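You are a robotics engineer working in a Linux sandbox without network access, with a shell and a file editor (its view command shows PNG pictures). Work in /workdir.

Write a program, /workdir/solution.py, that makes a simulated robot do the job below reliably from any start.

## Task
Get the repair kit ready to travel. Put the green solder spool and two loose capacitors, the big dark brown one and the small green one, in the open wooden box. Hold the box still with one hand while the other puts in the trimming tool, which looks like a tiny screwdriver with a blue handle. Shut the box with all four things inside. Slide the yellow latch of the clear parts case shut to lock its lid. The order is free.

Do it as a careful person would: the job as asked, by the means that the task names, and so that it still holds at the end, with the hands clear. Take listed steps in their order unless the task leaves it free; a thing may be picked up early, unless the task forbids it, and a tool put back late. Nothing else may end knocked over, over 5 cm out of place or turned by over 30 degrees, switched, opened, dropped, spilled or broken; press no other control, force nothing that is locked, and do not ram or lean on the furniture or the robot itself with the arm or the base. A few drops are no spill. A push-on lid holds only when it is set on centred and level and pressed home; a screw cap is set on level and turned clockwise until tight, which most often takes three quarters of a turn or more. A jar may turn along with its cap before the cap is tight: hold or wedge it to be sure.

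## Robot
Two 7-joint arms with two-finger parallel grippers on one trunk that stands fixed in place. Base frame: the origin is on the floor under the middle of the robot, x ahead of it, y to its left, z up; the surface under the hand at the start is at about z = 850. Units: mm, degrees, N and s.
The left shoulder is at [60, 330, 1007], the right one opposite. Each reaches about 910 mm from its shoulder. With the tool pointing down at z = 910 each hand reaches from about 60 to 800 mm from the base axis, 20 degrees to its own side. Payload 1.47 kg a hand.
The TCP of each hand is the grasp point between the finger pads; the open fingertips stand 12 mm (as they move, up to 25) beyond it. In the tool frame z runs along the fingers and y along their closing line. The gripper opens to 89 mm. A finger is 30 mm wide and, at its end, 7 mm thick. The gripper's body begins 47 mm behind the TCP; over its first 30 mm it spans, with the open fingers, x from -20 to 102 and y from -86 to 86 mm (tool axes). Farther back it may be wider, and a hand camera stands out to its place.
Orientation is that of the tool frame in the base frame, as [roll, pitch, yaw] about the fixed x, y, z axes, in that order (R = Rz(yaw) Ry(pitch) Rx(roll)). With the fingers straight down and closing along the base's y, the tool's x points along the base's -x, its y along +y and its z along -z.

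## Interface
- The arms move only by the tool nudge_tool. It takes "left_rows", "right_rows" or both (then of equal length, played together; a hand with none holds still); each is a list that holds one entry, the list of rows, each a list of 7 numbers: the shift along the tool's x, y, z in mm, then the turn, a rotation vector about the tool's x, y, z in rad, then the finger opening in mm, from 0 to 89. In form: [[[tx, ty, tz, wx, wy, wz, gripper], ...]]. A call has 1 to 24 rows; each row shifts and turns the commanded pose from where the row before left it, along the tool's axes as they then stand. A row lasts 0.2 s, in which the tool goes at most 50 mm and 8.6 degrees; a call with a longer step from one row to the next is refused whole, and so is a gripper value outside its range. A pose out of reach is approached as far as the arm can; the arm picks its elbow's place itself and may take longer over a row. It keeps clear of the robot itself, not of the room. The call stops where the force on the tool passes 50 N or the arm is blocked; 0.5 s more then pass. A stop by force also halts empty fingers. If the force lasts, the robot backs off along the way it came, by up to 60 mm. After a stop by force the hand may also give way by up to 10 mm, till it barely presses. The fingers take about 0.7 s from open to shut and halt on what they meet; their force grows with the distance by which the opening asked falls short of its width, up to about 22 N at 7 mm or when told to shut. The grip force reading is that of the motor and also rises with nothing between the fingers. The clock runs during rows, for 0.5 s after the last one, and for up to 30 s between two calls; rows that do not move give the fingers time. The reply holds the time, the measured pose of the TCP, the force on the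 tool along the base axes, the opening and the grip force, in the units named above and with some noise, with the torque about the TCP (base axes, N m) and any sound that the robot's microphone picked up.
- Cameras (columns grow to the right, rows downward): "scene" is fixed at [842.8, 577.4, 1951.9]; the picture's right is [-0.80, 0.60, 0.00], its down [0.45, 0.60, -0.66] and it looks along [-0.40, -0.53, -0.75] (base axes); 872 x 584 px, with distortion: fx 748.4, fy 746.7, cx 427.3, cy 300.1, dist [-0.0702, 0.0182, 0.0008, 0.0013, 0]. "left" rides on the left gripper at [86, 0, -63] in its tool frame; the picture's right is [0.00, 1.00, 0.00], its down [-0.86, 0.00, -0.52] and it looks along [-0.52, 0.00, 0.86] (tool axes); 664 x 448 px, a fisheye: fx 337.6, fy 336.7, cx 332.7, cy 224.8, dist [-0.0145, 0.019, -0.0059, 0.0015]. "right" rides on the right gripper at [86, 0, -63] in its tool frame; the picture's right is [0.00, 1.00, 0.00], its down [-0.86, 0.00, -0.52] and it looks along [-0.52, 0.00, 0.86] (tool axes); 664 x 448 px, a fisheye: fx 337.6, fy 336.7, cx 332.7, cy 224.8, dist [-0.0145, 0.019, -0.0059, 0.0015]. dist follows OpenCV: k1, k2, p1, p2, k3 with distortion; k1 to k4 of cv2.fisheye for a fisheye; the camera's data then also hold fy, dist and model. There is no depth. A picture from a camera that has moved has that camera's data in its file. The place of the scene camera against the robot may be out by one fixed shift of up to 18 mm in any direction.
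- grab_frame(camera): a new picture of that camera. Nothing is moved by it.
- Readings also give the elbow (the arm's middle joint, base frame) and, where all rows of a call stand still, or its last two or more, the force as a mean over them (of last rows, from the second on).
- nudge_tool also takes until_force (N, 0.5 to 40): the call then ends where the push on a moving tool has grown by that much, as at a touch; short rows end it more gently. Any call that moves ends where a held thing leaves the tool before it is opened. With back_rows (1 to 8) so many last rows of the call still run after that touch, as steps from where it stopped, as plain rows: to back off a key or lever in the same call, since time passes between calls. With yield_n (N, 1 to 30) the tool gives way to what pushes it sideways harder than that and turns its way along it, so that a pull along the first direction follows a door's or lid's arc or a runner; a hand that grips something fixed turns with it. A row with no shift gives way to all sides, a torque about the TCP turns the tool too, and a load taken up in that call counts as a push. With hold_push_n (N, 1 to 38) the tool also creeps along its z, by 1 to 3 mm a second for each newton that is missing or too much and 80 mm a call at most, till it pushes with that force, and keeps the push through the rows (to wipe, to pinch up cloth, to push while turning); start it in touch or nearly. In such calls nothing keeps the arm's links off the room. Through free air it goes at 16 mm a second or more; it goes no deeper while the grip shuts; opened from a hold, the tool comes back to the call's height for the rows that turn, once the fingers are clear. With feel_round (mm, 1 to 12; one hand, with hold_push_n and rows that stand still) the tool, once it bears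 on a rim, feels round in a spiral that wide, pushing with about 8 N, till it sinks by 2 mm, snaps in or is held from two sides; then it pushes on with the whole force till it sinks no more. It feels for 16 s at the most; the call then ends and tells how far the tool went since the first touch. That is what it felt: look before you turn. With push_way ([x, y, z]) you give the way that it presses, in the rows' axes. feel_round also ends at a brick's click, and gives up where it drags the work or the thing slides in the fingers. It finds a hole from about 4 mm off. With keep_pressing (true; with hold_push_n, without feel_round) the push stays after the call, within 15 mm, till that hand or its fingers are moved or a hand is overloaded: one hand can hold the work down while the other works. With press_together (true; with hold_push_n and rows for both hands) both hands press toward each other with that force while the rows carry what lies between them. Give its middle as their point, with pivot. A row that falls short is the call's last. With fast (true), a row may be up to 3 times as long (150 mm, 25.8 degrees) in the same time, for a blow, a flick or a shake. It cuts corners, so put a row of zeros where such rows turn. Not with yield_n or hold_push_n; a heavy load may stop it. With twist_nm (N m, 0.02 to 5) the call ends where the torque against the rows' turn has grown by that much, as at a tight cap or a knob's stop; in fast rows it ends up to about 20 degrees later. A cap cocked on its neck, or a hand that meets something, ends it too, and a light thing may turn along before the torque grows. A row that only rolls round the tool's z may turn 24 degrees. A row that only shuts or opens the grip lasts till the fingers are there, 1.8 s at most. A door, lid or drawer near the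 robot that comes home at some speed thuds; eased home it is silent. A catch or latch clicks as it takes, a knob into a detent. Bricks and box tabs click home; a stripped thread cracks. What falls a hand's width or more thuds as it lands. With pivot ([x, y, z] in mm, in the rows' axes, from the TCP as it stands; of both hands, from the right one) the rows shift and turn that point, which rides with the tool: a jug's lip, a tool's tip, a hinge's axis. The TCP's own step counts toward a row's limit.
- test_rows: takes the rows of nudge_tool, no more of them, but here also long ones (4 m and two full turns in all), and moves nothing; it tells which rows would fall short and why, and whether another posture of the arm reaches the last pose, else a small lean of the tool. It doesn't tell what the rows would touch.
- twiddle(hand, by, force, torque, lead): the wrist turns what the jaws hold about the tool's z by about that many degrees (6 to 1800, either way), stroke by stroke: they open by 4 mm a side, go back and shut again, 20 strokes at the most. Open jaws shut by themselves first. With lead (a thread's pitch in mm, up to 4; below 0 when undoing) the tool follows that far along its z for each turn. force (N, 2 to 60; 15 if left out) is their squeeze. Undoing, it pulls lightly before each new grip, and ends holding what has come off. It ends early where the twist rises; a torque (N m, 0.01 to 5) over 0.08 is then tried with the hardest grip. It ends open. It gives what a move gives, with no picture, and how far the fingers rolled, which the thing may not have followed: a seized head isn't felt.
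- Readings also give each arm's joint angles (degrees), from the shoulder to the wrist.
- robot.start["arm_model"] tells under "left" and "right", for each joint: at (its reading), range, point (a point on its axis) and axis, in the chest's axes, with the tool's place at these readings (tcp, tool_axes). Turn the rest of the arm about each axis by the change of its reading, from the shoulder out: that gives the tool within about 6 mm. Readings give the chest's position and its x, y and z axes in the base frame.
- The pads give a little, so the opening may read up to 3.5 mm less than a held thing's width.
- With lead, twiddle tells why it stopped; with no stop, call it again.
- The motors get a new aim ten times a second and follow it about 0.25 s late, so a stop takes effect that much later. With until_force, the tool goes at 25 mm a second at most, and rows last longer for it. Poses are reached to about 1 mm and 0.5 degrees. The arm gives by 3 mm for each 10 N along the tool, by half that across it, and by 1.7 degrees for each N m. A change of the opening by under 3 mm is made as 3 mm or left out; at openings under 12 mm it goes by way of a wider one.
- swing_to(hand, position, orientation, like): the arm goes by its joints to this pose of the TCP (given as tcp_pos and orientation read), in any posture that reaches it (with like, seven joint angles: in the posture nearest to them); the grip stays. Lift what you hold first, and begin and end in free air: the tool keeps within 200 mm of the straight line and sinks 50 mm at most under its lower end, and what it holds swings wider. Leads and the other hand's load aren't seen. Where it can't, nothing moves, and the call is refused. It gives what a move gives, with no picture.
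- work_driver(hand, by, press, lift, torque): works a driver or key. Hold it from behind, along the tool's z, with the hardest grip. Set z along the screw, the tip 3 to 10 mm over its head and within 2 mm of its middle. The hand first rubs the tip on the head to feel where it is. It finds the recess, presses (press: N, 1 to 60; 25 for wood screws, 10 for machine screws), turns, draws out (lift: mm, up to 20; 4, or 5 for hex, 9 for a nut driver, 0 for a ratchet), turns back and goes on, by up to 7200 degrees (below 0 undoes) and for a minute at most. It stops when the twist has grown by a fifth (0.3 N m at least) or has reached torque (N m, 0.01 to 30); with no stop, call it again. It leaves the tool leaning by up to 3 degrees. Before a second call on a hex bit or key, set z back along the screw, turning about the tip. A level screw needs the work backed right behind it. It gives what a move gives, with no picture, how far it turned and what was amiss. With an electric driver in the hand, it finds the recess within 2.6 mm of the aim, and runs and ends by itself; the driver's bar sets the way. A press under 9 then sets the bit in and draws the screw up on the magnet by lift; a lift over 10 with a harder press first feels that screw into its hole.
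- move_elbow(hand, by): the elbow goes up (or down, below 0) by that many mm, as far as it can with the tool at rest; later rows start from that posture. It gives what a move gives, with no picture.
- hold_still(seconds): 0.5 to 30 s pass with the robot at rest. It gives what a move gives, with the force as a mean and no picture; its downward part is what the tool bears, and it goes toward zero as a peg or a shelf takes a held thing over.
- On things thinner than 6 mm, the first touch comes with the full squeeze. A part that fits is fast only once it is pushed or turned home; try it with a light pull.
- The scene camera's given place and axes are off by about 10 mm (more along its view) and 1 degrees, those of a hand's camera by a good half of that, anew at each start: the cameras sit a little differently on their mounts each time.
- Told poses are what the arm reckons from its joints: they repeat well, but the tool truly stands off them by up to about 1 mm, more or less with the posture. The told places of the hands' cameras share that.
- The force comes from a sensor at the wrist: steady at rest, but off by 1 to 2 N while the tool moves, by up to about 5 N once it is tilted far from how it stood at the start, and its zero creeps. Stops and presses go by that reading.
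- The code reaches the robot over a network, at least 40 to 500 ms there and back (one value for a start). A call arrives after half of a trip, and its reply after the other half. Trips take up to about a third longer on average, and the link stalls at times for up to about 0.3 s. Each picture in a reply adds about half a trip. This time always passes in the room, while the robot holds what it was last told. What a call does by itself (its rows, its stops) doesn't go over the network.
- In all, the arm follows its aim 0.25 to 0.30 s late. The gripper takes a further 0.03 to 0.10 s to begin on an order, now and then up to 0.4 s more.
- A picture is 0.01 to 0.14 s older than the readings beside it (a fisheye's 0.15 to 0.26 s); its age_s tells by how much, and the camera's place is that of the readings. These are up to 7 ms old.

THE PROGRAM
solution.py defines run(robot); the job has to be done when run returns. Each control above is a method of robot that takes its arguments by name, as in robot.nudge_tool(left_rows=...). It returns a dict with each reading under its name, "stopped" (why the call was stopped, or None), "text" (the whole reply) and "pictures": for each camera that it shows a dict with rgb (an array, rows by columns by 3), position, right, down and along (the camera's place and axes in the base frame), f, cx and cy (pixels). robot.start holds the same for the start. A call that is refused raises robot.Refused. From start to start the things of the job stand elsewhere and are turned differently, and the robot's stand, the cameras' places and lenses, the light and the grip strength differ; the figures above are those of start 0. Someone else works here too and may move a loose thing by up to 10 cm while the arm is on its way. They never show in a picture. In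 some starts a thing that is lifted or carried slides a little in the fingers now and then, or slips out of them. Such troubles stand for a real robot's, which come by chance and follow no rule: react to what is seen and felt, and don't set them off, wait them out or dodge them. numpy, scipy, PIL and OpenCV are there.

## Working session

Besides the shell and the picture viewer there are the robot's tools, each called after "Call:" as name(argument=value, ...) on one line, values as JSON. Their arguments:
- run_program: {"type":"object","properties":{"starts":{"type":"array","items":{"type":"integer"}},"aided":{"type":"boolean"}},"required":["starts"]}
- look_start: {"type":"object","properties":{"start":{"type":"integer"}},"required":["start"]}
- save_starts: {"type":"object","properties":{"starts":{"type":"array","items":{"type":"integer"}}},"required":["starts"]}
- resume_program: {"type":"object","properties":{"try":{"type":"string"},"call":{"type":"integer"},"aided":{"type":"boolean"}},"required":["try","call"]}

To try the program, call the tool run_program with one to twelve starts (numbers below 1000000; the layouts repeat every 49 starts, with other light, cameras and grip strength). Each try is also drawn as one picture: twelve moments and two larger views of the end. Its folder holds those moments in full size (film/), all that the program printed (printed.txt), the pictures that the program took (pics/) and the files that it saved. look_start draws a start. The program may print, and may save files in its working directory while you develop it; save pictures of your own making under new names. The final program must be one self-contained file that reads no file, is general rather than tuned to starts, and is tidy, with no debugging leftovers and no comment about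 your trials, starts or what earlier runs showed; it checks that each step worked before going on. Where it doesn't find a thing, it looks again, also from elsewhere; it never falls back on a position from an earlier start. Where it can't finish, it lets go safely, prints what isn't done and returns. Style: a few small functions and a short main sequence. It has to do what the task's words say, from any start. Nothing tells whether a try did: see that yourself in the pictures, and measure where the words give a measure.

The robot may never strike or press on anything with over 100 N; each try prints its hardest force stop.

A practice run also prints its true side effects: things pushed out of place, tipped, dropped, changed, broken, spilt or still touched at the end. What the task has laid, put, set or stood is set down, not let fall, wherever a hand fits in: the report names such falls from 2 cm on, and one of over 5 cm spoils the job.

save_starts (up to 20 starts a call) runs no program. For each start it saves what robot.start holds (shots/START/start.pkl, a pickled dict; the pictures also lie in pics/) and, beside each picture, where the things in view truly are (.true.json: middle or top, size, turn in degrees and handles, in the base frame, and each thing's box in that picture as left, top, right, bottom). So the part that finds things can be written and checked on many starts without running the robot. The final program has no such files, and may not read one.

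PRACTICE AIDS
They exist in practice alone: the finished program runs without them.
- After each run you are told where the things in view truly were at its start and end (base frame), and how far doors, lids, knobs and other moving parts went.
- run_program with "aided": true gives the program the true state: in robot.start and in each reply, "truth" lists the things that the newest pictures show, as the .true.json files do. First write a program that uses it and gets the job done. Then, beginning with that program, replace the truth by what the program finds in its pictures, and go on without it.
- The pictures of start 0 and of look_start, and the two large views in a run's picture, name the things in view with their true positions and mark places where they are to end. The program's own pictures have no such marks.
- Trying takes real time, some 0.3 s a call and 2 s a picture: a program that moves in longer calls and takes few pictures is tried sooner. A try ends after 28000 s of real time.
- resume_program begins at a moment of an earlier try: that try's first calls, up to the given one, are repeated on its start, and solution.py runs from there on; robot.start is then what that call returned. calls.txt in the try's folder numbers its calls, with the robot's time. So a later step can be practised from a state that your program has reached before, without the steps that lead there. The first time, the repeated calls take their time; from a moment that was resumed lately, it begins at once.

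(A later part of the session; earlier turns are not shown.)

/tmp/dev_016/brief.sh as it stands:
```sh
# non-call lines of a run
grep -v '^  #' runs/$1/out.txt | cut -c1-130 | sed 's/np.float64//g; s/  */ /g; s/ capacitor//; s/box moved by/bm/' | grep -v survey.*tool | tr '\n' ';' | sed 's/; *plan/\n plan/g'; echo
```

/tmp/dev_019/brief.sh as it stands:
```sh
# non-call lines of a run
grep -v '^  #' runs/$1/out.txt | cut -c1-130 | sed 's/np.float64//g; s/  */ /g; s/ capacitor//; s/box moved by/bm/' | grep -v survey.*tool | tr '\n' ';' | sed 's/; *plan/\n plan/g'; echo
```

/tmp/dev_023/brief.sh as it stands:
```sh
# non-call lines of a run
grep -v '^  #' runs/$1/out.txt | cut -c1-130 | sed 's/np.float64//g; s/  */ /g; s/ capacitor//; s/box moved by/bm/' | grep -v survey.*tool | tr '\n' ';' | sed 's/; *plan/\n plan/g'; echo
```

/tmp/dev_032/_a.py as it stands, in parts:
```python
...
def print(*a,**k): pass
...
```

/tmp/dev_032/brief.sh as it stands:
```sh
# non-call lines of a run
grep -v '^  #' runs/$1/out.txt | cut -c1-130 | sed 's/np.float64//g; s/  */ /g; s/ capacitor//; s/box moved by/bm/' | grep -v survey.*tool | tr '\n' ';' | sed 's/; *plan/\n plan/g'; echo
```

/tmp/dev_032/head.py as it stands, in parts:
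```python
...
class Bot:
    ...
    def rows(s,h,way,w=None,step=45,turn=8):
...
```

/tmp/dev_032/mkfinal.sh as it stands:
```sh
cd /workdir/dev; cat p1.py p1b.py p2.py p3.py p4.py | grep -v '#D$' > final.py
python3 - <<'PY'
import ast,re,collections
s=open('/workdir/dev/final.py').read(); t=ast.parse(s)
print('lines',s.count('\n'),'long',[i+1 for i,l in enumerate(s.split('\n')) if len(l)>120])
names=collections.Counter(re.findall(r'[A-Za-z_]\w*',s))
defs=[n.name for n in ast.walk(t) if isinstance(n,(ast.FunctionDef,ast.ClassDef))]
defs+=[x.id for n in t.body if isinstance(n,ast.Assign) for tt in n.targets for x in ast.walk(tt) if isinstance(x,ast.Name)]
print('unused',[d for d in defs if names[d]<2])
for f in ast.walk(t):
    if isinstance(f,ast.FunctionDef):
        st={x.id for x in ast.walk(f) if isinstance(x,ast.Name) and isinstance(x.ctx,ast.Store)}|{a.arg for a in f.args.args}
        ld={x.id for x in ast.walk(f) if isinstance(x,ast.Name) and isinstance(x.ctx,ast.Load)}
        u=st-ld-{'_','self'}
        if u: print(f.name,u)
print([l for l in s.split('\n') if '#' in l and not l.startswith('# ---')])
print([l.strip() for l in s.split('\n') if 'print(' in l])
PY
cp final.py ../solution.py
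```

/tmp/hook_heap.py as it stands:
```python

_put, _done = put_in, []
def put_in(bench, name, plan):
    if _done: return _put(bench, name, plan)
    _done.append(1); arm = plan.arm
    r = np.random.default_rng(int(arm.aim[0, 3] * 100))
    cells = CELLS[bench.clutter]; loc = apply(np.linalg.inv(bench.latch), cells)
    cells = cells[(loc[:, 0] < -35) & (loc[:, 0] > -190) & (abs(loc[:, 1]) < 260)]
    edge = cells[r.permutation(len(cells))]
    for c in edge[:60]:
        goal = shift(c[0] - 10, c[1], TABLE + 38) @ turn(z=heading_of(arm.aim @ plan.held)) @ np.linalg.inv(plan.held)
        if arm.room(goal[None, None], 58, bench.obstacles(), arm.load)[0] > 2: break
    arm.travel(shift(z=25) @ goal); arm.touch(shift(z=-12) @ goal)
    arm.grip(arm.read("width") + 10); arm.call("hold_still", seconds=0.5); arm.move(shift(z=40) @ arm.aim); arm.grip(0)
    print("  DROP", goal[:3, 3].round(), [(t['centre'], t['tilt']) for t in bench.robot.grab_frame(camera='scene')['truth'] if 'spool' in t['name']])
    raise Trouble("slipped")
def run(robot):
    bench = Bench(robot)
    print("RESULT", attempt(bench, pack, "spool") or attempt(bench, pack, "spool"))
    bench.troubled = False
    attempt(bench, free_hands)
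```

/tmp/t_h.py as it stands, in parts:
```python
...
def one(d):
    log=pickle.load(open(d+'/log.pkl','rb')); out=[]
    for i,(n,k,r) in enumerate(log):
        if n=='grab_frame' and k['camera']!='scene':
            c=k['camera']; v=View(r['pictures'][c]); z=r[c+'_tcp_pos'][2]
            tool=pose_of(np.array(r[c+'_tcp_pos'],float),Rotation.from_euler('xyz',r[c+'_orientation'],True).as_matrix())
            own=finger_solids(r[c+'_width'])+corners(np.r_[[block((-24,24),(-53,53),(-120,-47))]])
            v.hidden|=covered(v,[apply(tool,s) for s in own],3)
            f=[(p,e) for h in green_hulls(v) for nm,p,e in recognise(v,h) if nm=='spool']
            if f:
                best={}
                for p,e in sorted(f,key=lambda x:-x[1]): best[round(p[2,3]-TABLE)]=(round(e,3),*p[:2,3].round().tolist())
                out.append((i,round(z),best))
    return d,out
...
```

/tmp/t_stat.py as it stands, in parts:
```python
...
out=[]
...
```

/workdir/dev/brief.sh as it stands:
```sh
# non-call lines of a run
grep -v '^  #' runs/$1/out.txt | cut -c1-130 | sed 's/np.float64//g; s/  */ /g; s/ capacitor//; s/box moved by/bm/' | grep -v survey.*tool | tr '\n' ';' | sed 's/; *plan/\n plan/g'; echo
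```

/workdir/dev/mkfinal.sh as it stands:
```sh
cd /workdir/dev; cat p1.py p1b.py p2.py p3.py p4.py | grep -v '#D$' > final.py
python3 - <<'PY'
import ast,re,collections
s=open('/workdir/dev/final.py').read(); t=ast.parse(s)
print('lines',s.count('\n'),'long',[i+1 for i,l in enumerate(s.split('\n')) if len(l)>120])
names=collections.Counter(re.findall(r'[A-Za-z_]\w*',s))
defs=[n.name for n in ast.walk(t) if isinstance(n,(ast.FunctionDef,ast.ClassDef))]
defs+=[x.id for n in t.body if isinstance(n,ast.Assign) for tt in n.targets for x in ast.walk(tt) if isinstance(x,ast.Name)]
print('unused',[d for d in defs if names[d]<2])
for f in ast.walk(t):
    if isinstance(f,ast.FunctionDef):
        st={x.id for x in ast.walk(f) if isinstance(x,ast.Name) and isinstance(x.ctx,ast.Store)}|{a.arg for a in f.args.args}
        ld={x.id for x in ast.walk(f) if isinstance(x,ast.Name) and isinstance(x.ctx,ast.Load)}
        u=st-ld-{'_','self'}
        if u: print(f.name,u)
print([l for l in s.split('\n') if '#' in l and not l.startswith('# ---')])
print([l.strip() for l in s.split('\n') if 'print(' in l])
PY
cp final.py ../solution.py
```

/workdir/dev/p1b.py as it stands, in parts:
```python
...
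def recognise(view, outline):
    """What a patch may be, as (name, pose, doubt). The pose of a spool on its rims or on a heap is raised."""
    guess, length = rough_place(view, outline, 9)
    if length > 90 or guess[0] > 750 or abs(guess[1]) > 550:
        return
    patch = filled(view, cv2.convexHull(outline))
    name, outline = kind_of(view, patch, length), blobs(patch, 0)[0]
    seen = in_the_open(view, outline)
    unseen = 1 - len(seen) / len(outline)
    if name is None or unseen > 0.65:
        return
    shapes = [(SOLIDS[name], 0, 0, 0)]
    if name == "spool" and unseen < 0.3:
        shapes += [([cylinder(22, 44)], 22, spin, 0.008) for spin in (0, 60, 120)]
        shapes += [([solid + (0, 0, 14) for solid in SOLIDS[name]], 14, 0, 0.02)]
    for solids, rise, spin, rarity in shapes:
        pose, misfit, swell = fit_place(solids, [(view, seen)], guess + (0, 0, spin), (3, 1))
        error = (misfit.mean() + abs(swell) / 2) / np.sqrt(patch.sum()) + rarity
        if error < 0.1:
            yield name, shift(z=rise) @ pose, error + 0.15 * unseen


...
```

```bash
cd /workdir; sed -i "s/c=k\['camera'\]; v=View(r\['pictures'\]\[c\]); /c=k['camera']; v=View(r['pictures'][c]); r=log[i-1][2]; /" /tmp/t_h.py; python3 /tmp/t_h.py runs/041_start{2,3,5,7,9,14} runs/040_start47 2>&1 | sed 's/np.float64//g; s/[()]//g; s/\.0,/,/g' | cut -c1-130
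```

```text
runs/041_start2
   27, 930, {14: 0.046, 236, -108, 22: 0.038, 235, -107, 0: 0.014, 233, -99.0}
   68, 929, {22: 0.046, 561, -12, 0: 0.047, 554, -23, 14: 0.039, 561, -12.0}
   128, 930, {22: 0.058, 562, -12, 0: 0.048, 556, -21, 14: 0.039, 562, -11.0}
   133, 930, {22: 0.073, 565, -6, 0: 0.05, 556, 0, 14: 0.041, 565, -6.0}
   138, 930, {22: 0.061, 563, -15, 0: 0.053, 565, -25, 14: 0.044, 564, -13.0}
   143, 930, {22: 0.067, 560, -11, 0: 0.051, 552, -13, 14: 0.043, 562, -9.0}
   162, 929, {22: 0.044, 423, 103, 14: 0.045, 425, 102, 0: 0.016, 418, 106.0}
runs/041_start3
   27, 930, {14: 0.056, 381, 25, 22: 0.041, 380, 25, 0: 0.006, 375, 32.0}
   68, 930, {22: 0.043, 612, -23, 0: 0.033, 601, -24, 14: 0.029, 612, -24.0}
   73, 929, {22: 0.054, 612, -22, 0: 0.036, 607, -29, 14: 0.027, 612, -21.0}
runs/041_start5
   26, 930, {14: 0.055, 323, -131, 22: 0.04, 323, -131, 0: 0.006, 316, -136.0}
   67, 929, {22: 0.054, 626, -72, 0: 0.044, 626, -83, 14: 0.035, 625, -71.0}
   72, 929, {22: 0.057, 616, -67, 0: 0.042, 605, -66, 14: 0.033, 616, -67.0}
   77, 929, {22: 0.059, 614, -61, 0: 0.055, 612, -52, 14: 0.047, 616, -61.0}
   96, 930, {14: 0.07, 484, 130, 22: 0.058, 483, 130, 0: 0.015, 476, 135.0}
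runs/041_start7
   26, 930, {14: 0.047, 407, -180, 22: 0.036, 407, -180, 0: 0.013, 398, -185.0}
   67, 930, {22: 0.057, 512, -70, 0: 0.049, 507, -82, 14: 0.04, 511, -70.0}
   72, 929, {22: 0.061, 501, -62, 0: 0.047, 490, -64, 14: 0.038, 501, -62.0}
   77, 930, {22: 0.081, 508, -69, 0: 0.06, 504, -79, 14: 0.052, 508, -69.0}
   96, 930, {22: 0.043, 298, -129, 14: 0.043, 299, -130, 0: 0.017, 298, -122.0}
runs/041_start9
   26, 930, {14: 0.052, 457, -151, 22: 0.038, 456, -151, 0: 0.01, 447, -152.0}
   67, 930, {22: 0.059, 596, -67, 0: 0.042, 591, -58, 14: 0.034, 596, -67.0}
   72, 930, {22: 0.063, 584, -67, 0: 0.045, 576, -72, 14: 0.037, 584, -66.0}
   77, 930, {22: 0.073, 593, -62, 0: 0.05, 586, -58, 14: 0.042, 593, -64.0}
   144, 931, {22: 0.09, 394, -291, 14: 0.071, 392, -294, 0: 0.02, 395, -290.0}
runs/041_start14
   27, 929, {22: 0.044, 336, -200, 14: 0.048, 337, -201, 0: 0.011, 333, -193.0}
   68, 930, {22: 0.048, 520, -132, 14: 0.044, 520, -134, 0: 0.044, 511, -129.0}
   86, 930, {14: 0.05, 301, 22, 22: 0.038, 300, 23, 0: 0.01, 296, 30.0}
runs/040_start47
   25, 930, {14: 0.096, 580, -268, 22: 0.057, 577, -268, 0: 0.054, 571, -266.0}
   43, 930, {22: 0.064, 431, -127, 14: 0.068, 433, -126, 0: 0.013, 426, -131.0}
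   72, 941, {14: 0.091, 321, 168, 0: 0.088, 328, 160, 22: 0.082, 321, 168.0}
```

```bash
cd /workdir/dev; sed -i 's/in SOLIDS\[name\]\], 14, 0, 0.02)\]/in SOLIDS[name]], 14, 0, 0.015)]/' p1b.py; sh mk.sh; cd ..; python3 /tmp/t_h.py runs/038_* runs/036_* 2>&1 | sed 's/np.float64//g; s/[()]//g; s/\.0,/,/g' | grep -v '^runs' | cut -c1-230 | sort | uniq -c | sort -rn | head -24; cd dev;  sed -i 's/loc\[:, 0\] > -190/loc[:, 0] > -170/; s/arm.aim\[0, 3\] \* 100/arm.aim[0, 3] * 77/' /tmp/hook_heap.py; cat core.py /tmp/hook_heap.py tail.py > ../solution.py
```

```text
      4   n 9 raised []
      4   n 10 raised []
      3   n 12 raised []
      2   n 8 raised []
      2   n 7 raised []
      1   n 9 raised [94, 931, {22: 0.073, 438, 22, 0: 0.082, 455, 30, 14: 0.067, 433, 21.0}, 101, 941, {14: 0.099, 436, 26.0}]
      1   n 9 raised [100, 941, {0: 0.099, 304, 230, 22: 0.094, 310, 223, 14: 0.091, 311, 223.0}]
      1   n 7 raised [109, 941, {22: 0.098, 341, 340, 14: 0.097, 343, 339.0}]
      1   n 18 raised []
      1   n 17 raised [132, 964, {14: 0.099, 375, 50.0}, 140, 964, {14: 0.098, 426, 98.0}, 146, 931, {0: 0.078, 451, 111, 22: 0.064, 437, 103, 14: 0.063, 431, 100.0}, 164, 964, {14: 0.097, 426, 99.0}, 172, 964, {14: 0.098, 375, 48.0}]
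      1   n 16 raised [141, 942, {0: 0.09, 434, 166, 22: 0.082, 423, 168, 14: 0.081, 423, 169.0}]
      1   n 13 raised []
      1   n 11 raised []
```

Call:
run_program(starts=[2,3,5,7,9,14], aided=true)

```text
start 2: the program ran to its end; ended at 430 s after 150 calls; force stops 0; side effects: none; picture: runs/042_start2/film.png
truly, at the start (base frame, mm): solder spool middle [231.0, -98.0, 861.0], turned 161.0 degrees; wooden box top [251.0, 193.0, 860.0], turned 137.0 degrees; 4700 microfarad radial capacitor middle [204.0, 70.0, 859.0], turned -71.0 degrees; wooden box middle [251.0, 193.0, 873.0], turned 137.0 degrees; 470 microfarad 50 volt radial capacitor middle [261.0, -205.0, 856.0], turned 104.0 degrees; trimming tool middle [291.0, 29.0, 854.0], turned 74.0 degrees; wooden box lid middle [298.0, 150.0, 942.0], turned to 105.0 degrees (shut 0.0, open 105.0); case latch middle [574.0, -249.0, 907.0], slid to 0.0 (shut 12.0, open 0.0); 1000 microfarad axial capacitor middle [450.0, -84.0, 857.0], turned -14.0 degrees; 1000 microfarad axial capacitor middle [473.0, -119.0, 857.0], turned -26.0 degrees; 1000 microfarad axial capacitor middle [425.0, -48.0, 857.0], turned -27.0 degrees; 1000 microfarad axial capacitor middle [448.0, -64.0, 858.0], turned -14.0 degrees; 1000 microfarad axial capacitor middle [476.0, -104.0, 860.0], turned 157.0 degrees; 1000 microfarad axial capacitor middle [492.0, -135.0, 860.0], turned 46.0 degrees; 1000 microfarad axial capacitor middle [474.0, -75.0, 857.0], turned -25.0 degrees; 1000 microfarad axial capacitor middle [439.0, -28.0, 857.0], turned -160.0 degrees
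truly, at the end (base frame, mm): solder spool middle [247.0, 171.0, 871.0], turned -119.0 degrees; 4700 microfarad radial capacitor middle [204.0, 70.0, 859.0], turned -71.0 degrees; wooden box middle [251.0, 193.0, 873.0], turned 137.0 degrees; 470 microfarad 50 volt radial capacitor middle [261.0, -205.0, 856.0], turned 104.0 degrees; trimming tool middle [291.0, 29.0, 854.0], turned 74.0 degrees; wooden box lid middle [298.0, 150.0, 942.0], turned to 105.0 degrees (shut 0.0, open 105.0); case latch middle [574.0, -249.0, 907.0], slid to 0.0 (shut 12.0, open 0.0); parts scale tare button middle [439.0, 745.0, 869.0], slid to -0.0 (shut 0.0, open 2.0); tester cover middle [464.0, 622.0, 920.0], turned to -0.0 degrees (shut 0.0, open 100.0)
truly, parts that move: wooden box lid turns from 0 (shut) to 105 (open) degrees: 105 at the start, 105 to 105 on the way, 105 at the end; case latch slides from 12 (shut) to 0 (open) mm: 0 at the start, 0 to 0 on the way, 0 at the end; parts scale tare button slides from 0 (shut) to 2 (open) mm: -0 at the start, -0 to -0 on the way, -0 at the end; tester cover turns from 0 (shut) to 100 (open) degrees: -0 at the start, -0 to -0 on the way, -0 at the end; tester switch slides from 0 (shut) to 14 (open) mm: 0 at the start, 0 to 0 on the way, 0 at the end; tester start key slides from 0 (shut) to 2 (open) mm: -0 at the start, -0 to -0 on the way, -0 at the end; tester dial turns from 0 (shut) to 120 (open) degrees: 0 at the start, 0 to 0 on the way, 0 at the end
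pack: the left hand did not get there (stopped in row 5 (left hand): the held thing left the tool; the commanded pose is now the measured one)
pack: no free way for the left hand
RESULT True
cpu 156 calls 151

start 3: the program ran to its end; ended at 211 s after 106 calls; force stops 0; side effects: none; picture: runs/042_start3/film.png
truly, at the start (base frame, mm): solder spool middle [377.0, 29.0, 861.0], turned -87.0 degrees; wooden box top [343.0, 208.0, 860.0], turned 8.0 degrees; 4700 microfarad radial capacitor middle [435.0, -274.0, 859.0], turned -26.0 degrees; wooden box middle [343.0, 208.0, 873.0], turned 8.0 degrees; 470 microfarad 50 volt radial capacitor middle [502.0, -254.0, 856.0], turned 45.0 degrees; trimming tool middle [486.0, -198.0, 854.0], turned 24.0 degrees; wooden box lid middle [280.0, 199.0, 942.0], turned to 105.0 degrees (shut 0.0, open 105.0); case latch middle [674.0, -249.0, 907.0], slid to 0.0 (shut 12.0, open 0.0); empty label core middle [400.0, -360.0, 863.0], turned -90.0 degrees; 680 microfarad radial capacitor middle [551.0, -340.0, 856.0], turned -95.0 degrees; 680 microfarad radial capacitor middle [547.0, -361.0, 856.0], turned 121.0 degrees; 680 microfarad radial capacitor middle [561.0, -347.0, 858.0], turned 98.0 degrees; 680 microfarad radial capacitor middle [567.0, -332.0, 856.0], turned -82.0 degrees; 1000 microfarad axial capacitor middle [528.0, -15.0, 862.0], turned 22.0 degrees; 680 microfarad radial capacitor middle [572.0, -377.0, 859.0], turned 94.0 degrees; 680 microfarad radial capacitor middle [576.0, -351.0, 856.0], turned 97.0 degrees
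truly, at the end (base frame, mm): solder spool middle [329.0, 226.0, 871.0], turned -165.0 degrees; wooden box top [343.0, 208.0, 860.0], turned 8.0 degrees; 4700 microfarad radial capacitor middle [435.0, -274.0, 859.0], turned -26.0 degrees; wooden box middle [343.0, 208.0, 873.0], turned 8.0 degrees; 470 microfarad 50 volt radial capacitor middle [502.0, -254.0, 856.0], turned 45.0 degrees; trimming tool middle [486.0, -198.0, 854.0], turned 24.0 degrees; wooden box lid middle [280.0, 199.0, 942.0], turned to 105.0 degrees (shut 0.0, open 105.0); case latch middle [674.0, -249.0, 907.0], slid to 0.0 (shut 12.0, open 0.0)
truly, parts that move: wooden box lid turns from 0 (shut) to 105 (open) degrees: 105 at the start, 105 to 105 on the way, 105 at the end; case latch slides from 12 (shut) to 0 (open) mm: 0 at the start, 0 to 0 on the way, 0 at the end; tester switch slides from 0 (shut) to 14 (open) mm: 0 at the start, 0 to 0 on the way, 0 at the end
pack: slipped
RESULT True
cpu 26 calls 107

start 5: the program ran to its end; ended at 211 s after 105 calls; force stops 0; side effects: none; picture: runs/042_start5/film.png
truly, at the start (base frame, mm): solder spool middle [317.0, -132.0, 861.0], turned -15.0 degrees; wooden box top [306.0, 13.0, 860.0], turned -13.0 degrees; 4700 microfarad radial capacitor middle [271.0, 138.0, 859.0], turned -110.0 degrees; wooden box middle [306.0, 13.0, 873.0], turned -13.0 degrees; 470 microfarad 50 volt radial capacitor middle [277.0, -282.0, 856.0], turned -170.0 degrees; trimming tool middle [430.0, -362.0, 854.0], turned -127.0 degrees; wooden box lid middle [244.0, 27.0, 942.0], turned to 105.0 degrees (shut 0.0, open 105.0); case latch middle [624.0, -249.0, 907.0], slid to 0.0 (shut 12.0, open 0.0); 1000 microfarad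 axial capacitor middle [478.0, -15.0, 862.0], turned 22.0 degrees; 1000 microfarad axial capacitor middle [510.0, 3.0, 858.0], turned 33.0 degrees; 1000 microfarad axial capacitor middle [489.0, -28.0, 857.0], turned -160.0 degrees; 1000 microfarad axial capacitor middle [475.0, -48.0, 857.0], turned -27.0 degrees; 1000 microfarad axial capacitor middle [521.0, -11.0, 857.0], turned 30.0 degrees; 1000 microfarad axial capacitor middle [511.0, -38.0, 857.0], turned 44.0 degrees; 1000 microfarad axial capacitor middle [542.0, 26.0, 860.0], turned 29.0 degrees; 1000 microfarad axial capacitor middle [545.0, 0.0, 858.0], turned -20.0 degrees
truly, at the end (base frame, mm): solder spool middle [299.0, 34.0, 871.0], turned -49.0 degrees; wooden box top [307.0, 12.0, 860.0], turned -13.0 degrees; 4700 microfarad radial capacitor middle [271.0, 138.0, 859.0], turned -110.0 degrees; wooden box middle [307.0, 12.0, 873.0], turned -13.0 degrees; 470 microfarad 50 volt radial capacitor middle [277.0, -282.0, 856.0], turned -170.0 degrees; trimming tool middle [430.0, -362.0, 854.0], turned -127.0 degrees; wooden box lid middle [244.0, 26.0, 942.0], turned to 105.0 degrees (shut 0.0, open 105.0); case latch middle [624.0, -249.0, 907.0], slid to 0.0 (shut 12.0, open 0.0)
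truly, parts that move: wooden box lid turns from 0 (shut) to 105 (open) degrees: 105 at the start, 105 to 105 on the way, 105 at the end; case latch slides from 12 (shut) to 0 (open) mm: 0 at the start, 0 to 0 on the way, 0 at the end; tester switch slides from 0 (shut) to 14 (open) mm: 0 at the start, 0 to 0 on the way, 0 at the end
pack: slipped
RESULT True
cpu 27 calls 106

start 7: the program ran to its end; ended at 453 s after 172 calls; force stops 0; side effects: grey cap was pushed out of place; picture: runs/042_start7/film.png
truly, at the start (base frame, mm): solder spool middle [406.0, -175.0, 861.0], turned 110.0 degrees; wooden box top [353.0, 33.0, 860.0], turned 58.0 degrees; 4700 microfarad radial capacitor middle [424.0, -110.0, 859.0], turned -77.0 degrees; wooden box middle [353.0, 33.0, 873.0], turned 58.0 degrees; 470 microfarad 50 volt radial capacitor middle [245.0, -382.0, 856.0], turned 13.0 degrees; trimming tool middle [344.0, -269.0, 854.0], turned -24.0 degrees; wooden box lid middle [319.0, -21.0, 942.0], turned to 105.0 degrees (shut 0.0, open 105.0); case latch middle [624.0, -299.0, 907.0], slid to 0.0 (shut 12.0, open 0.0); 1000 microfarad axial capacitor middle [510.0, -47.0, 858.0], turned 33.0 degrees; 1000 microfarad axial capacitor middle [478.0, -65.0, 862.0], turned 22.0 degrees; 1000 microfarad axial capacitor middle [542.0, -24.0, 860.0], turned 29.0 degrees; 1000 microfarad axial capacitor middle [521.0, -61.0, 857.0], turned 30.0 degrees; 1000 microfarad axial capacitor middle [489.0, -78.0, 857.0], turned -160.0 degrees; 1000 microfarad axial capacitor middle [545.0, -50.0, 858.0], turned -20.0 degrees; 1000 microfarad axial capacitor middle [534.0, -72.0, 857.0], turned -146.0 degrees; 1000 microfarad axial capacitor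 middle [571.0, -36.0, 858.0], turned 23.0 degrees
truly, at the end (base frame, mm): solder spool middle [364.0, 13.0, 871.0], turned -127.0 degrees; wooden box top [353.0, 33.0, 860.0], turned 58.0 degrees; 4700 microfarad radial capacitor middle [424.0, -110.0, 859.0], turned -77.0 degrees; wooden box middle [353.0, 33.0, 873.0], turned 58.0 degrees; 470 microfarad 50 volt radial capacitor middle [245.0, -382.0, 856.0], turned 13.0 degrees; trimming tool middle [344.0, -269.0, 854.0], turned -24.0 degrees; wooden box lid middle [319.0, -21.0, 942.0], turned to 105.0 degrees (shut 0.0, open 105.0); case latch middle [624.0, -299.0, 907.0], slid to 0.0 (shut 12.0, open 0.0)
truly, parts that move: wooden box lid turns from 0 (shut) to 105 (open) degrees: 105 at the start, 105 to 105 on the way, 105 at the end; case latch slides from 12 (shut) to 0 (open) mm: 0 at the start, 0 to 0 on the way, 0 at the end; tester switch slides from 0 (shut) to 14 (open) mm: 0 at the start, 0 to 0 on the way, 0 at the end; tester start key slides from 0 (shut) to 2 (open) mm: -0 at the start, -0 to -0 on the way, -0 at the end; tester dial turns from 0 (shut) to 120 (open) degrees: 0 at the start, 0 to 0 on the way, 0 at the end; tester cover turns from 0 (shut) to 100 (open) degrees: -0 at the start, -0 to -0 on the way, -0 at the end; parts scale tare button slides from 0 (shut) to 2 (open) mm: -0 at the start, -0 to -0 on the way, -0 at the end
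pack: the right hand did not get there (stopped in row 5 (right hand): the held thing left the tool; the commanded pose is now the measured one)
pack: slipped
RESULT True
cpu 162 calls 173

start 9: the program ran to its end; ended at 388 s after 150 calls; force stops 0; side effects: grey cap was pushed out of place; picture: runs/042_start9/film.png
truly, at the start (base frame, mm): solder spool middle [453.0, -161.0, 861.0], turned 82.0 degrees; wooden box top [393.0, 18.0, 860.0], turned -168.0 degrees; 4700 microfarad radial capacitor middle [350.0, -166.0, 859.0], turned -1.0 degrees; wooden box middle [393.0, 18.0, 873.0], turned -168.0 degrees; 470 microfarad 50 volt radial capacitor middle [496.0, -301.0, 856.0], turned -76.0 degrees; trimming tool middle [378.0, -294.0, 854.0], turned 116.0 degrees; wooden box lid middle [456.0, 31.0, 942.0], turned to 105.0 degrees (shut 0.0, open 105.0); case latch middle [674.0, -299.0, 907.0], slid to 0.0 (shut 12.0, open 0.0); 1000 microfarad axial capacitor middle [528.0, -65.0, 862.0], turned 22.0 degrees; 1000 microfarad axial capacitor middle [560.0, -47.0, 858.0], turned 33.0 degrees; 1000 microfarad axial capacitor middle [539.0, -78.0, 857.0], turned -160.0 degrees; 1000 microfarad axial capacitor middle [525.0, -98.0, 857.0], turned -27.0 degrees; 1000 microfarad axial capacitor middle [571.0, -61.0, 857.0], turned 30.0 degrees; 1000 microfarad axial capacitor middle [592.0, -24.0, 860.0], turned 29.0 degrees; 1000 microfarad axial capacitor middle [561.0, -88.0, 857.0], turned 44.0 degrees; 1000 microfarad axial capacitor middle [595.0, -50.0, 858.0], turned -20.0 degrees
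truly, at the end (base frame, mm): solder spool middle [408.0, 1.0, 871.0], turned -47.0 degrees; wooden box top [393.0, 18.0, 860.0], turned -168.0 degrees; 4700 microfarad radial capacitor middle [350.0, -166.0, 859.0], turned -1.0 degrees; wooden box middle [393.0, 18.0, 873.0], turned -168.0 degrees; 470 microfarad 50 volt radial capacitor middle [496.0, -301.0, 856.0], turned -76.0 degrees; trimming tool middle [378.0, -294.0, 854.0], turned 116.0 degrees; wooden box lid middle [456.0, 31.0, 942.0], turned to 105.0 degrees (shut 0.0, open 105.0); case latch middle [674.0, -299.0, 907.0], slid to 0.0 (shut 12.0, open 0.0)
truly, parts that move: wooden box lid turns from 0 (shut) to 105 (open) degrees: 105 at the start, 105 to 105 on the way, 105 at the end; case latch slides from 12 (shut) to 0 (open) mm: 0 at the start, 0 to 0 on the way, 0 at the end; tester switch slides from 0 (shut) to 14 (open) mm: 0 at the start, 0 to 0 on the way, 0 at the end; tester start key slides from 0 (shut) to 2 (open) mm: -0 at the start, -0 to -0 on the way, -0 at the end; tester dial turns from 0 (shut) to 120 (open) degrees: 0 at the start, 0 to 0 on the way, 0 at the end; tester cover turns from 0 (shut) to 100 (open) degrees: -0 at the start, -0 to -0 on the way, -0 at the end
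pack: slipped
pack: the right hand did not get there (stopped in row 15 (right hand): the held thing left the tool; the commanded pose is now the measured one)
RESULT True
cpu 151 calls 151

start 14: the program ran to its end; ended at 159 s after 78 calls; force stops 0; side effects: none; picture: runs/042_start14/film.png
truly, at the start (base frame, mm): solder spool middle [328.0, -191.0, 861.0], turned 151.0 degrees; wooden box top [327.0, 221.0, 860.0], turned -72.0 degrees; 4700 microfarad radial capacitor middle [193.0, 89.0, 859.0], turned 42.0 degrees; wooden box middle [327.0, 221.0, 873.0], turned -72.0 degrees; 470 microfarad 50 volt radial capacitor middle [350.0, -63.0, 856.0], turned 22.0 degrees; trimming tool middle [181.0, -24.0, 854.0], turned -73.0 degrees; wooden box lid middle [307.0, 282.0, 942.0], turned to 105.0 degrees (shut 0.0, open 105.0); case latch middle [574.0, -199.0, 907.0], slid to 0.0 (shut 12.0, open 0.0); 680 microfarad radial capacitor middle [529.0, -314.0, 856.0], turned 48.0 degrees; 680 microfarad radial capacitor middle [518.0, -354.0, 856.0], turned -118.0 degrees; 680 microfarad radial capacitor middle [505.0, -310.0, 859.0], turned 128.0 degrees; 680 microfarad radial capacitor middle [491.0, -312.0, 860.0], turned 128.0 degrees; 680 microfarad radial capacitor middle [527.0, -289.0, 856.0], turned 80.0 degrees; 680 microfarad radial capacitor middle [494.0, -344.0, 856.0], turned -142.0 degrees; 680 microfarad radial capacitor middle [484.0, -325.0, 860.0], turned 96.0 degrees; 680 microfarad radial capacitor middle [517.0, -279.0, 856.0], turned 80.0 degrees
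truly, at the end (base frame, mm): solder spool middle [307.0, 226.0, 871.0], turned 153.0 degrees; wooden box top [327.0, 221.0, 860.0], turned -72.0 degrees; 4700 microfarad radial capacitor middle [193.0, 89.0, 859.0], turned 42.0 degrees; wooden box middle [327.0, 221.0, 873.0], turned -72.0 degrees; 470 microfarad 50 volt radial capacitor middle [350.0, -63.0, 856.0], turned 22.0 degrees; wooden box lid middle [307.0, 282.0, 942.0], turned to 105.0 degrees (shut 0.0, open 105.0); case latch middle [574.0, -199.0, 907.0], slid to 0.0 (shut 12.0, open 0.0); tester cover middle [464.0, 672.0, 920.0], turned to -0.0 degrees (shut 0.0, open 100.0); tester start key middle [458.0, 585.0, 902.0], slid to -0.0 (shut 0.0, open 2.0)
truly, parts that move: wooden box lid turns from 0 (shut) to 105 (open) degrees: 105 at the start, 105 to 105 on the way, 105 at the end; case latch slides from 12 (shut) to 0 (open) mm: 0 at the start, 0 to 0 on the way, 0 at the end; tester cover turns from 0 (shut) to 100 (open) degrees: -0 at the start, -0 to -0 on the way, -0 at the end; parts scale tare button slides from 0 (shut) to 2 (open) mm: -0 at the start, -0 to -0 on the way, -0 at the end; tester start key slides from 0 (shut) to 2 (open) mm: -0 at the start, -0 to -0 on the way, -0 at the end; alcohol pump dish slides from 0 (shut) to 7 (open) mm: -0 at the start, -0 to -0 on the way, -0 at the end
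pack: the left hand did not get there (stopped in row 1 (left hand): the held thing left the tool; the commanded pose is now the measured one)
RESULT True
cpu 26 calls 79
```

```bash
cd /workdir; for s in 2 3 5 7 9 14; do echo "== $s"; sh dev/brief.sh 042_start$s | sed "s/survey[^;]*'spo': (\([^)]*\))[^;]*;/survey(\1);/g" | cut -c1-520; done
```

```text
== 2
 survey 160 (0.92, 388) {'spo': (232.0, -98.0, 50), 'too': (286.0, 12.0, 74), 'sma': (262.0, -209.0, 103), 'big': (204.0, 74.0, 1
 plan spool left True [ 0. 0. -57.] [-14. -19. 19.] None; seen spool [230.8 -97.7 850. ] 110 off 1.0 0 doubt 0.025 ;pack: the left hand did not get there (stopped in row 5 (left hand): the held thing left the tool; the commanded pose is now the m; survey 160 (0.91, 387) {'spo': (226.0, -96.0, 54), 'too': (286.0, 12.0, 74), 'sma': (262.0, -209.0, 103), 'big': (204.0, 73.0, 1
 plan spool left True [ 0. -0. -57.] [-12. -21. 19.] None; seen spool [224.3 -97.4 850. ] 114 off 1.5 0 doubt 0.025 ;pack: no free way for the left hand; route 18 900.0 0.0 0.45; survey 160 (0.93, 1050) {'spo': (223.0, -99.0, 170), 'too': (286.0, 12.0, 74), 'sma': (261.0, -209.0, 103), 'big': (203.0, 74.0,
 plan spool right True [ 0. -0. -57.] [-13. 19. 21.] None; seen spool [222.2 -97.7 850. ] -130 off 1.6 0 doubt 0.026 ; route 18 1060.0 0.0 0.2; bm [0.1 0.4] -0.0 (0.88, 206); down spool [-12.5 18.5 10.6] -178;RESULT True;cpu 156 calls 151;
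== 3
 survey 260 (0.95, 430) {'spo': (376.0, 29.0, 165), 'big': (430.0, -272.0, 153), 'too': (469.0, -205.0, 22), 'sma': (499.0, -257.
 plan spool left True [ 0. -0. -57.] [-13. 19. 19.] None; seen spool [376.3 29.9 850. ] 135 off 1.4 0 doubt 0.025 ; route 18 900.0 0.0 0.45; DROP [622. -24. 912.] [([622.0, -22.0, 876.0], 1)];pack: slipped; survey(638.0, -23.0, 169); hemmed spool
 plan spool right False [ 0. 0. -57.] [355. -5. 850.] None; seen spool [623.4 -20.8 864. ] 124 off 20.3 0 doubt 0.06 
 plan spool right False [ 0. -0. -57.] [362. -2. 850.] None; seen spool [622.3 -20.5 864. ] -146 off 1.1 0 doubt 0.06 ; route 18 900.0 0.0 0.45
 plan spool left True [ 0. -0. -57.] [-12. 19. 22.] None; seen spool [3.616e+02 1.000e-01 8.500e+02] 137 off 2.4 0 doubt 0.027 ; route 18 900.0 0.0 0.45; bm [-0.4 0.7] 0.6 (0.86, 184); down spool [-12.4 19.6 10.7] -178;RESULT True;cpu 26 calls 107;
== 5
 survey 210 (0.94, 630) {'spo': (316.0, -133.0, 73), 'big': (272.0, 141.0, 70), 'sma': (280.0, -282.0, 11), 'too': (441.0, -347.0
 plan spool right True [ 0. -0. -57.] [-13. 19. 19.] None; seen spool [ 318.2 -130.5 850. ] -137 off 3.4 0 doubt 0.027 ; route 18 900.0 0.0 0.45; DROP [ 574. -224. 912.] [([572.0, -227.0, 876.0], 0)];pack: slipped; survey(582.0, -228.0, 172); hemmed spool
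 plan spool right False [ 0. -0. -57.] [474. 125. 850.] None; seen spool [ 572.7 -225.9 864. ] 172 off 17.2 0 doubt 0.097 
 plan spool right False [ 0. -0. -57.] [471. 137. 850.] None; seen spool [ 573.2 -226.2 864. ] -173 off 0.6 0 doubt 0.056 ; route 18 900.0 0.0 0.45
 plan spool left True [ 0. -0. -57.] [-12. 19. 22.] None; seen spool [468.8 138.5 850. ] 151 off 2.8 0 doubt 0.027 ; route 18 900.0 0.0 0.45; bm [-1.7 0.4] 0.1 (0.93, 178); down spool [-11.2 19.2 10.4] -178;RESULT True;cpu 27 calls 106;
== 7
 survey 210 (0.92, 577) {'spo': (405.0, -178.0, 84), 'too': (328.0, -263.0, -23), 'big': (422.0, -109.0, 102), 'sma': (243.0, -38
 plan spool right True [ 0. -0. -57.] [-13. 19. 19.] None; seen spool [ 406.4 -177.2 850. ] -156 off 1.7 0 doubt 0.033 ;pack: the right hand did not get there (stopped in row 5 (right hand): the held thing left the tool; the commanded pose is now the; survey 210 (0.92, 578) {'spo': (408.0, -181.0, 26), 'too': (329.0, -263.0, -23), 'sma': (244.0, -385.0, 16), 'big': (423.0, -109
 plan spool right True [ 0. 0. -57.] [-13. -18. 20.] None; seen spool [ 406.6 -181.1 850. ] -154 off 1.7 0 doubt 0.031 ; route 18 900.0 0.0 0.45; DROP [526. -48. 912.] [([523.0, -47.0, 876.0], 0)];pack: slipped; survey(530.0, -48.0, 33); hemmed spool
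 plan spool right False [ 0. -0. -57.] [ 301. -122. 850.] None; seen spool [522.2 -50.6 864. ] -147 off 16.1 0 doubt 0.066 
 plan spool right False [ 0. -0. -57.] [ 301. -121. 850.] None; seen spool [521.9 -50.3 864. ] -162 off 0.4 0 doubt 0.062 ; route 18 900.0 -70.0 0.2
 plan spool left True [ 0. -0. -57.] [-13. -19. 20.] None; seen spool [ 303.2 -121.7 850. ] 102 off 2.6 0 doubt 0.026 ; route 18 900.0 140.0 0.2; bm [1.5 0.7] -0.4 (0.99, 205); down spool [-12.8 -20.3 11.3] -177;RESULT True;cpu 162 calls 173;
== 9
 survey 258 (0.98, 849) {'spo': (452.0, -161.0, 14), 'big': (345.0, -166.0, 178), 'too': (385.0, -309.0, 116), 'sma': (494.0, -29
 plan spool right True [ 0. -0. -57.] [-13. 19. 19.] None; seen spool [ 450.9 -160.1 850. ] -151 off 1.3 0 doubt 0.025 ; route 18 900.0 0.0 0.45; DROP [ 606. -128. 912.] [([583.0, -143.0, 869.0], 24)];pack: slipped; survey(589.0, -141.0, 36); hemmed spool
 plan spool right False [ 0. -0. -57.] [332. 186. 850.] None; seen spool [ 578. -146.5 850. ] -129 off 12.8 0 doubt 0.07 ; route 18 900.0 140.0 0.2;pack: the right hand did not get there (stopped in row 15 (right hand): the held thing left the tool; the commanded pose is now th; survey 258 (0.96, 1889) {'spo': (577.0, 113.0, 14), 'too': (385.0, -309.0, 116), 'big': (345.0, -166.0, 178), 'sma': (494.0, -29
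 plan spool left True [ 0. -0. -57.] [-12. 20. 14.] None; seen spool [578.7 112.6 850. ] 164 off 2.2 0 doubt 0.035 ; route 18 900.0 210.0 0.2; bm [-0.9 0.5] 0.3 (0.96, 185); down spool [-11.7 19.8 10.7] 176;RESULT True;cpu 151 calls 151;
== 14
 survey 160 (0.95, 573) {'spo': (327.0, -192.0, 70), 'sma': (347.0, -66.0, 21), 'big': (192.0, 85.0, 42), 'too': (177.0, -8.0, -7
 plan spool left True [ 0. -0. -57.] [-13. 19. 19.] None; seen spool [ 329.5 -190.6 850. ] 115 off 2.4 0 doubt 0.027 ; route 18 900.0 0.0 0.45;pack: the left hand did not get there (stopped in row 1 (left hand): the held thing left the tool; the commanded pose is now the m; survey 160 (0.96, 572) {'spo': (287.0, -209.0, 79), 'sma': (346.0, -65.0, 22), 'big': (192.0, 86.0, 41), 'too': (177.0, -7.0, -7
 plan spool left True [ 0. 0. -57.] [-13. -18. 20.] None; seen spool [ 287.5 -208.5 850. ] 109 off 1.1 0 doubt 0.027 ; route 18 900.0 0.0 0.45; bm [-0.7 0.6] -0.4 (0.96, 193); down spool [-12.1 -18.2 11.1] -180;RESULT True;cpu 26 calls 79;
```

```bash
cd /workdir; python3 - <<'E'
import glob,re,collections
car=collections.Counter(); sl=collections.Counter(); rows=[]
for f in sorted(glob.glob('runs/*/out.txt')):
    run=f.split('/')[1]
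    if int(run[:3])<18: continue
    name=None; prev=[]
    for l in open(f):
        m=re.match(r'  plan (tool|small|spool|big)',l)
        if m: name=m.group(1)
        if 'pick_up>grip' in l: car[name]+=1; g=l
        if l.startswith('  #') and 'held thing left' in l:
            sl[name]+=1; rows.append((run,name,l.split()[3],re.search(r'w ([\d.]+)',g).group(1),re.search(r'w ([\d.]+)',l).group(1),re.search(r'row (\d+)',l).group(1) if 'row' in l else ''))
print(car,sl)
for r in rows: print(*r)
E
```

```text
Counter({'spool': 164, 'tool': 121, 'small': 107, 'big': 105}) Counter({'spool': 13, 'big': 2})
019_start22 spool put_in>travel 43.3 22.1 4
029_start63 big close_box>shut_lid 17.5 69.6 5
032_start76 big lock_case 17.7 20.4 3
032_start77 spool put_in>travel 43.5 0.0 16
032_start83 spool pack>pick_up 43.2 0.0 5
033_start72 spool pack>pick_up 43.3 0.0 5
034_start81 spool pack>pick_up 43.5 13.6 5
034_start81 spool set_on_table>travel 43.5 0.0 6
038_start128 spool put_in>travel 43.2 32.4 9
041_start3 spool pack>pick_up 43.2 0.0 5
041_start9 spool set_on_table>travel 43.7 0.0 11
042_start14 spool put_in>travel 43.7 0.0 1
042_start2 spool pack>pick_up 43.5 0.0 5
042_start7 spool pack>pick_up 43.2 7.6 5
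042_start9 spool set_on_table>travel 46.8 0.0 15
```

```bash
cd /workdir; sh dev/mkfinal.sh; diff /tmp/final_039.py solution.py; md5sum solution.py; cp solution.py /tmp/final_043.py; mkdir -p /tmp/dev_043; cp dev/p*.py /tmp/dev_043/
```

```text
lines 1410 long []
unused ['run']
[]
['print(f"{step.__name__}: {trouble}")', 'print("Not done: " + "; ".join(undone) if undone else "The repair kit is ready to travel.")']
408c408
<     """What a patch may be, as (name, pose, doubt). The pose of a spool that stands on its rims is raised."""
---
>     """What a patch may be, as (name, pose, doubt). The pose of a spool on its rims or on a heap is raised."""
418,419c418,422
<     on_rims = [([cylinder(22, 44)], 22, spin) for spin in (0, 60, 120) if name == "spool" and unseen < 0.3]
<     for solids, rise, spin in [(SOLIDS[name], 0, 0), *on_rims]:
---
>     shapes = [(SOLIDS[name], 0, 0, 0)]
>     if name == "spool" and unseen < 0.3:
>         shapes += [([cylinder(22, 44)], 22, spin, 0.008) for spin in (0, 60, 120)]
>         shapes += [([solid + (0, 0, 14) for solid in SOLIDS[name]], 14, 0, 0.015)]
>     for solids, rise, spin, rarity in shapes:
421c424
<         error = (misfit.mean() + abs(swell) / 2) / np.sqrt(patch.sum()) + 0.008 * bool(rise)
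---
>         error = (misfit.mean() + abs(swell) / 2) / np.sqrt(patch.sum()) + rarity
427c430
<     return pose[2, 3] > TABLE + 11
---
>     return pose[2, 3] > TABLE + 18
735c738
<         self.clutter = np.zeros(CELLS.shape[:2], bool)
---
>         self.clutter, self.hemmed = np.zeros(CELLS.shape[:2], bool), set()
738c741,742
<         """All that a hand must not hit, as blocks. The table lies a little low, for fingertips to come close."""
---
>         """All that a hand must not hit, as blocks. The table lies a little low, for fingertips to come close,
>         and so does the clutter for a thing that is hemmed in by it."""
750,751c754,755
<                 top = TABLE + (110 if last[1] > 480 else 30)
<                 parts.append([block(first[0] + (-4, 4), (first[1] - 4, last[1] + 4), (TABLE, top))])
---
>                 top = TABLE + (110 if last[1] > 480 else -5 if without in self.hemmed else 30)
>                 parts.append([block(first[0] + (-4, 4), (first[1] - 4, last[1] + 4), (TABLE - 10, top))])
787c791
<         self.edge, self.loose = table_edge(views), {}
---
>         self.edge, self.loose, self.hemmed = table_edge(views), {}, set()
886a891,893
>     if name in bench.hemmed:
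>         for tips in (grasps @ shift(y=side * (opening / 2 + 3)) for side in (-1, 1)):
>             costs += (np.linalg.norm(tips[:, None, :2, 3] - CELLS[bench.clutter, :2], axis=2) < 16).sum(1)
1007c1014
<     """For a spool that stands on its rims: a grasp, and a free spot to set it on so aslant that it settles flat."""
---
>     """For a spool on its rims: a grasp, and a free spot to set it on so aslant that it settles flat; or None."""
1015c1022
<     raise Trouble(f"no hand can lay the {name} flat")
---
>     return None
1047a1055,1061
> def hemmed_in(bench, name):
>     """Whether no hand could pick the thing up even with the box gone."""
>     bench = copy.copy(bench)
>     bench.box = shift(z=-500) @ bench.box
>     return not any(next(grasps_of(bench, arm, name, 34), None) for arm in bench.arms)
> 
> 
1084a1099
>     """Take a thing; one that is hemmed in may lie askew and is taken from as deep as the fingers get."""
1085a1101
>     short, wide = (25, 7) if name in bench.hemmed else (3.5, 3)
1087c1103
<     if arm.touch(grasp) > 3.5:
---
>     if arm.touch(grasp) > short:
1091c1107
<     if not -5 < arm.grip(0) - thing.width < 3:
---
>     if not -5 < arm.grip(0) - thing.width < wide:
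1094a1111
>     bench.hemmed.clear()
1152a1170,1178
> def make_room(bench, name):
>     """Draw the box to where a thing can be packed; where that is of no use, let the fingers into the clutter."""
>     if name not in bench.hemmed and hemmed_in(bench, name):
>         bench.hemmed.add(name)
>     else:
>         ways = itertools.islice(slides_of(bench), 20)
>         slide_box(bench, (way for way in ways if packable_with(bench, name, way[-1])))
> 
> 
1192c1218
<         direct = not on_rims and plan_packing(bench, name, known)
---
>         direct = not on_rims and name not in bench.hemmed and plan_packing(bench, name, known)
1194,1195c1220
<             ways = itertools.islice(slides_of(bench), 20)
<             slide_box(bench, (way for way in ways if packable_with(bench, name, way[-1])))
---
>             make_room(bench, name)
c0c2d03c7c8ae13ce0df24273657f3c8  solution.py
```

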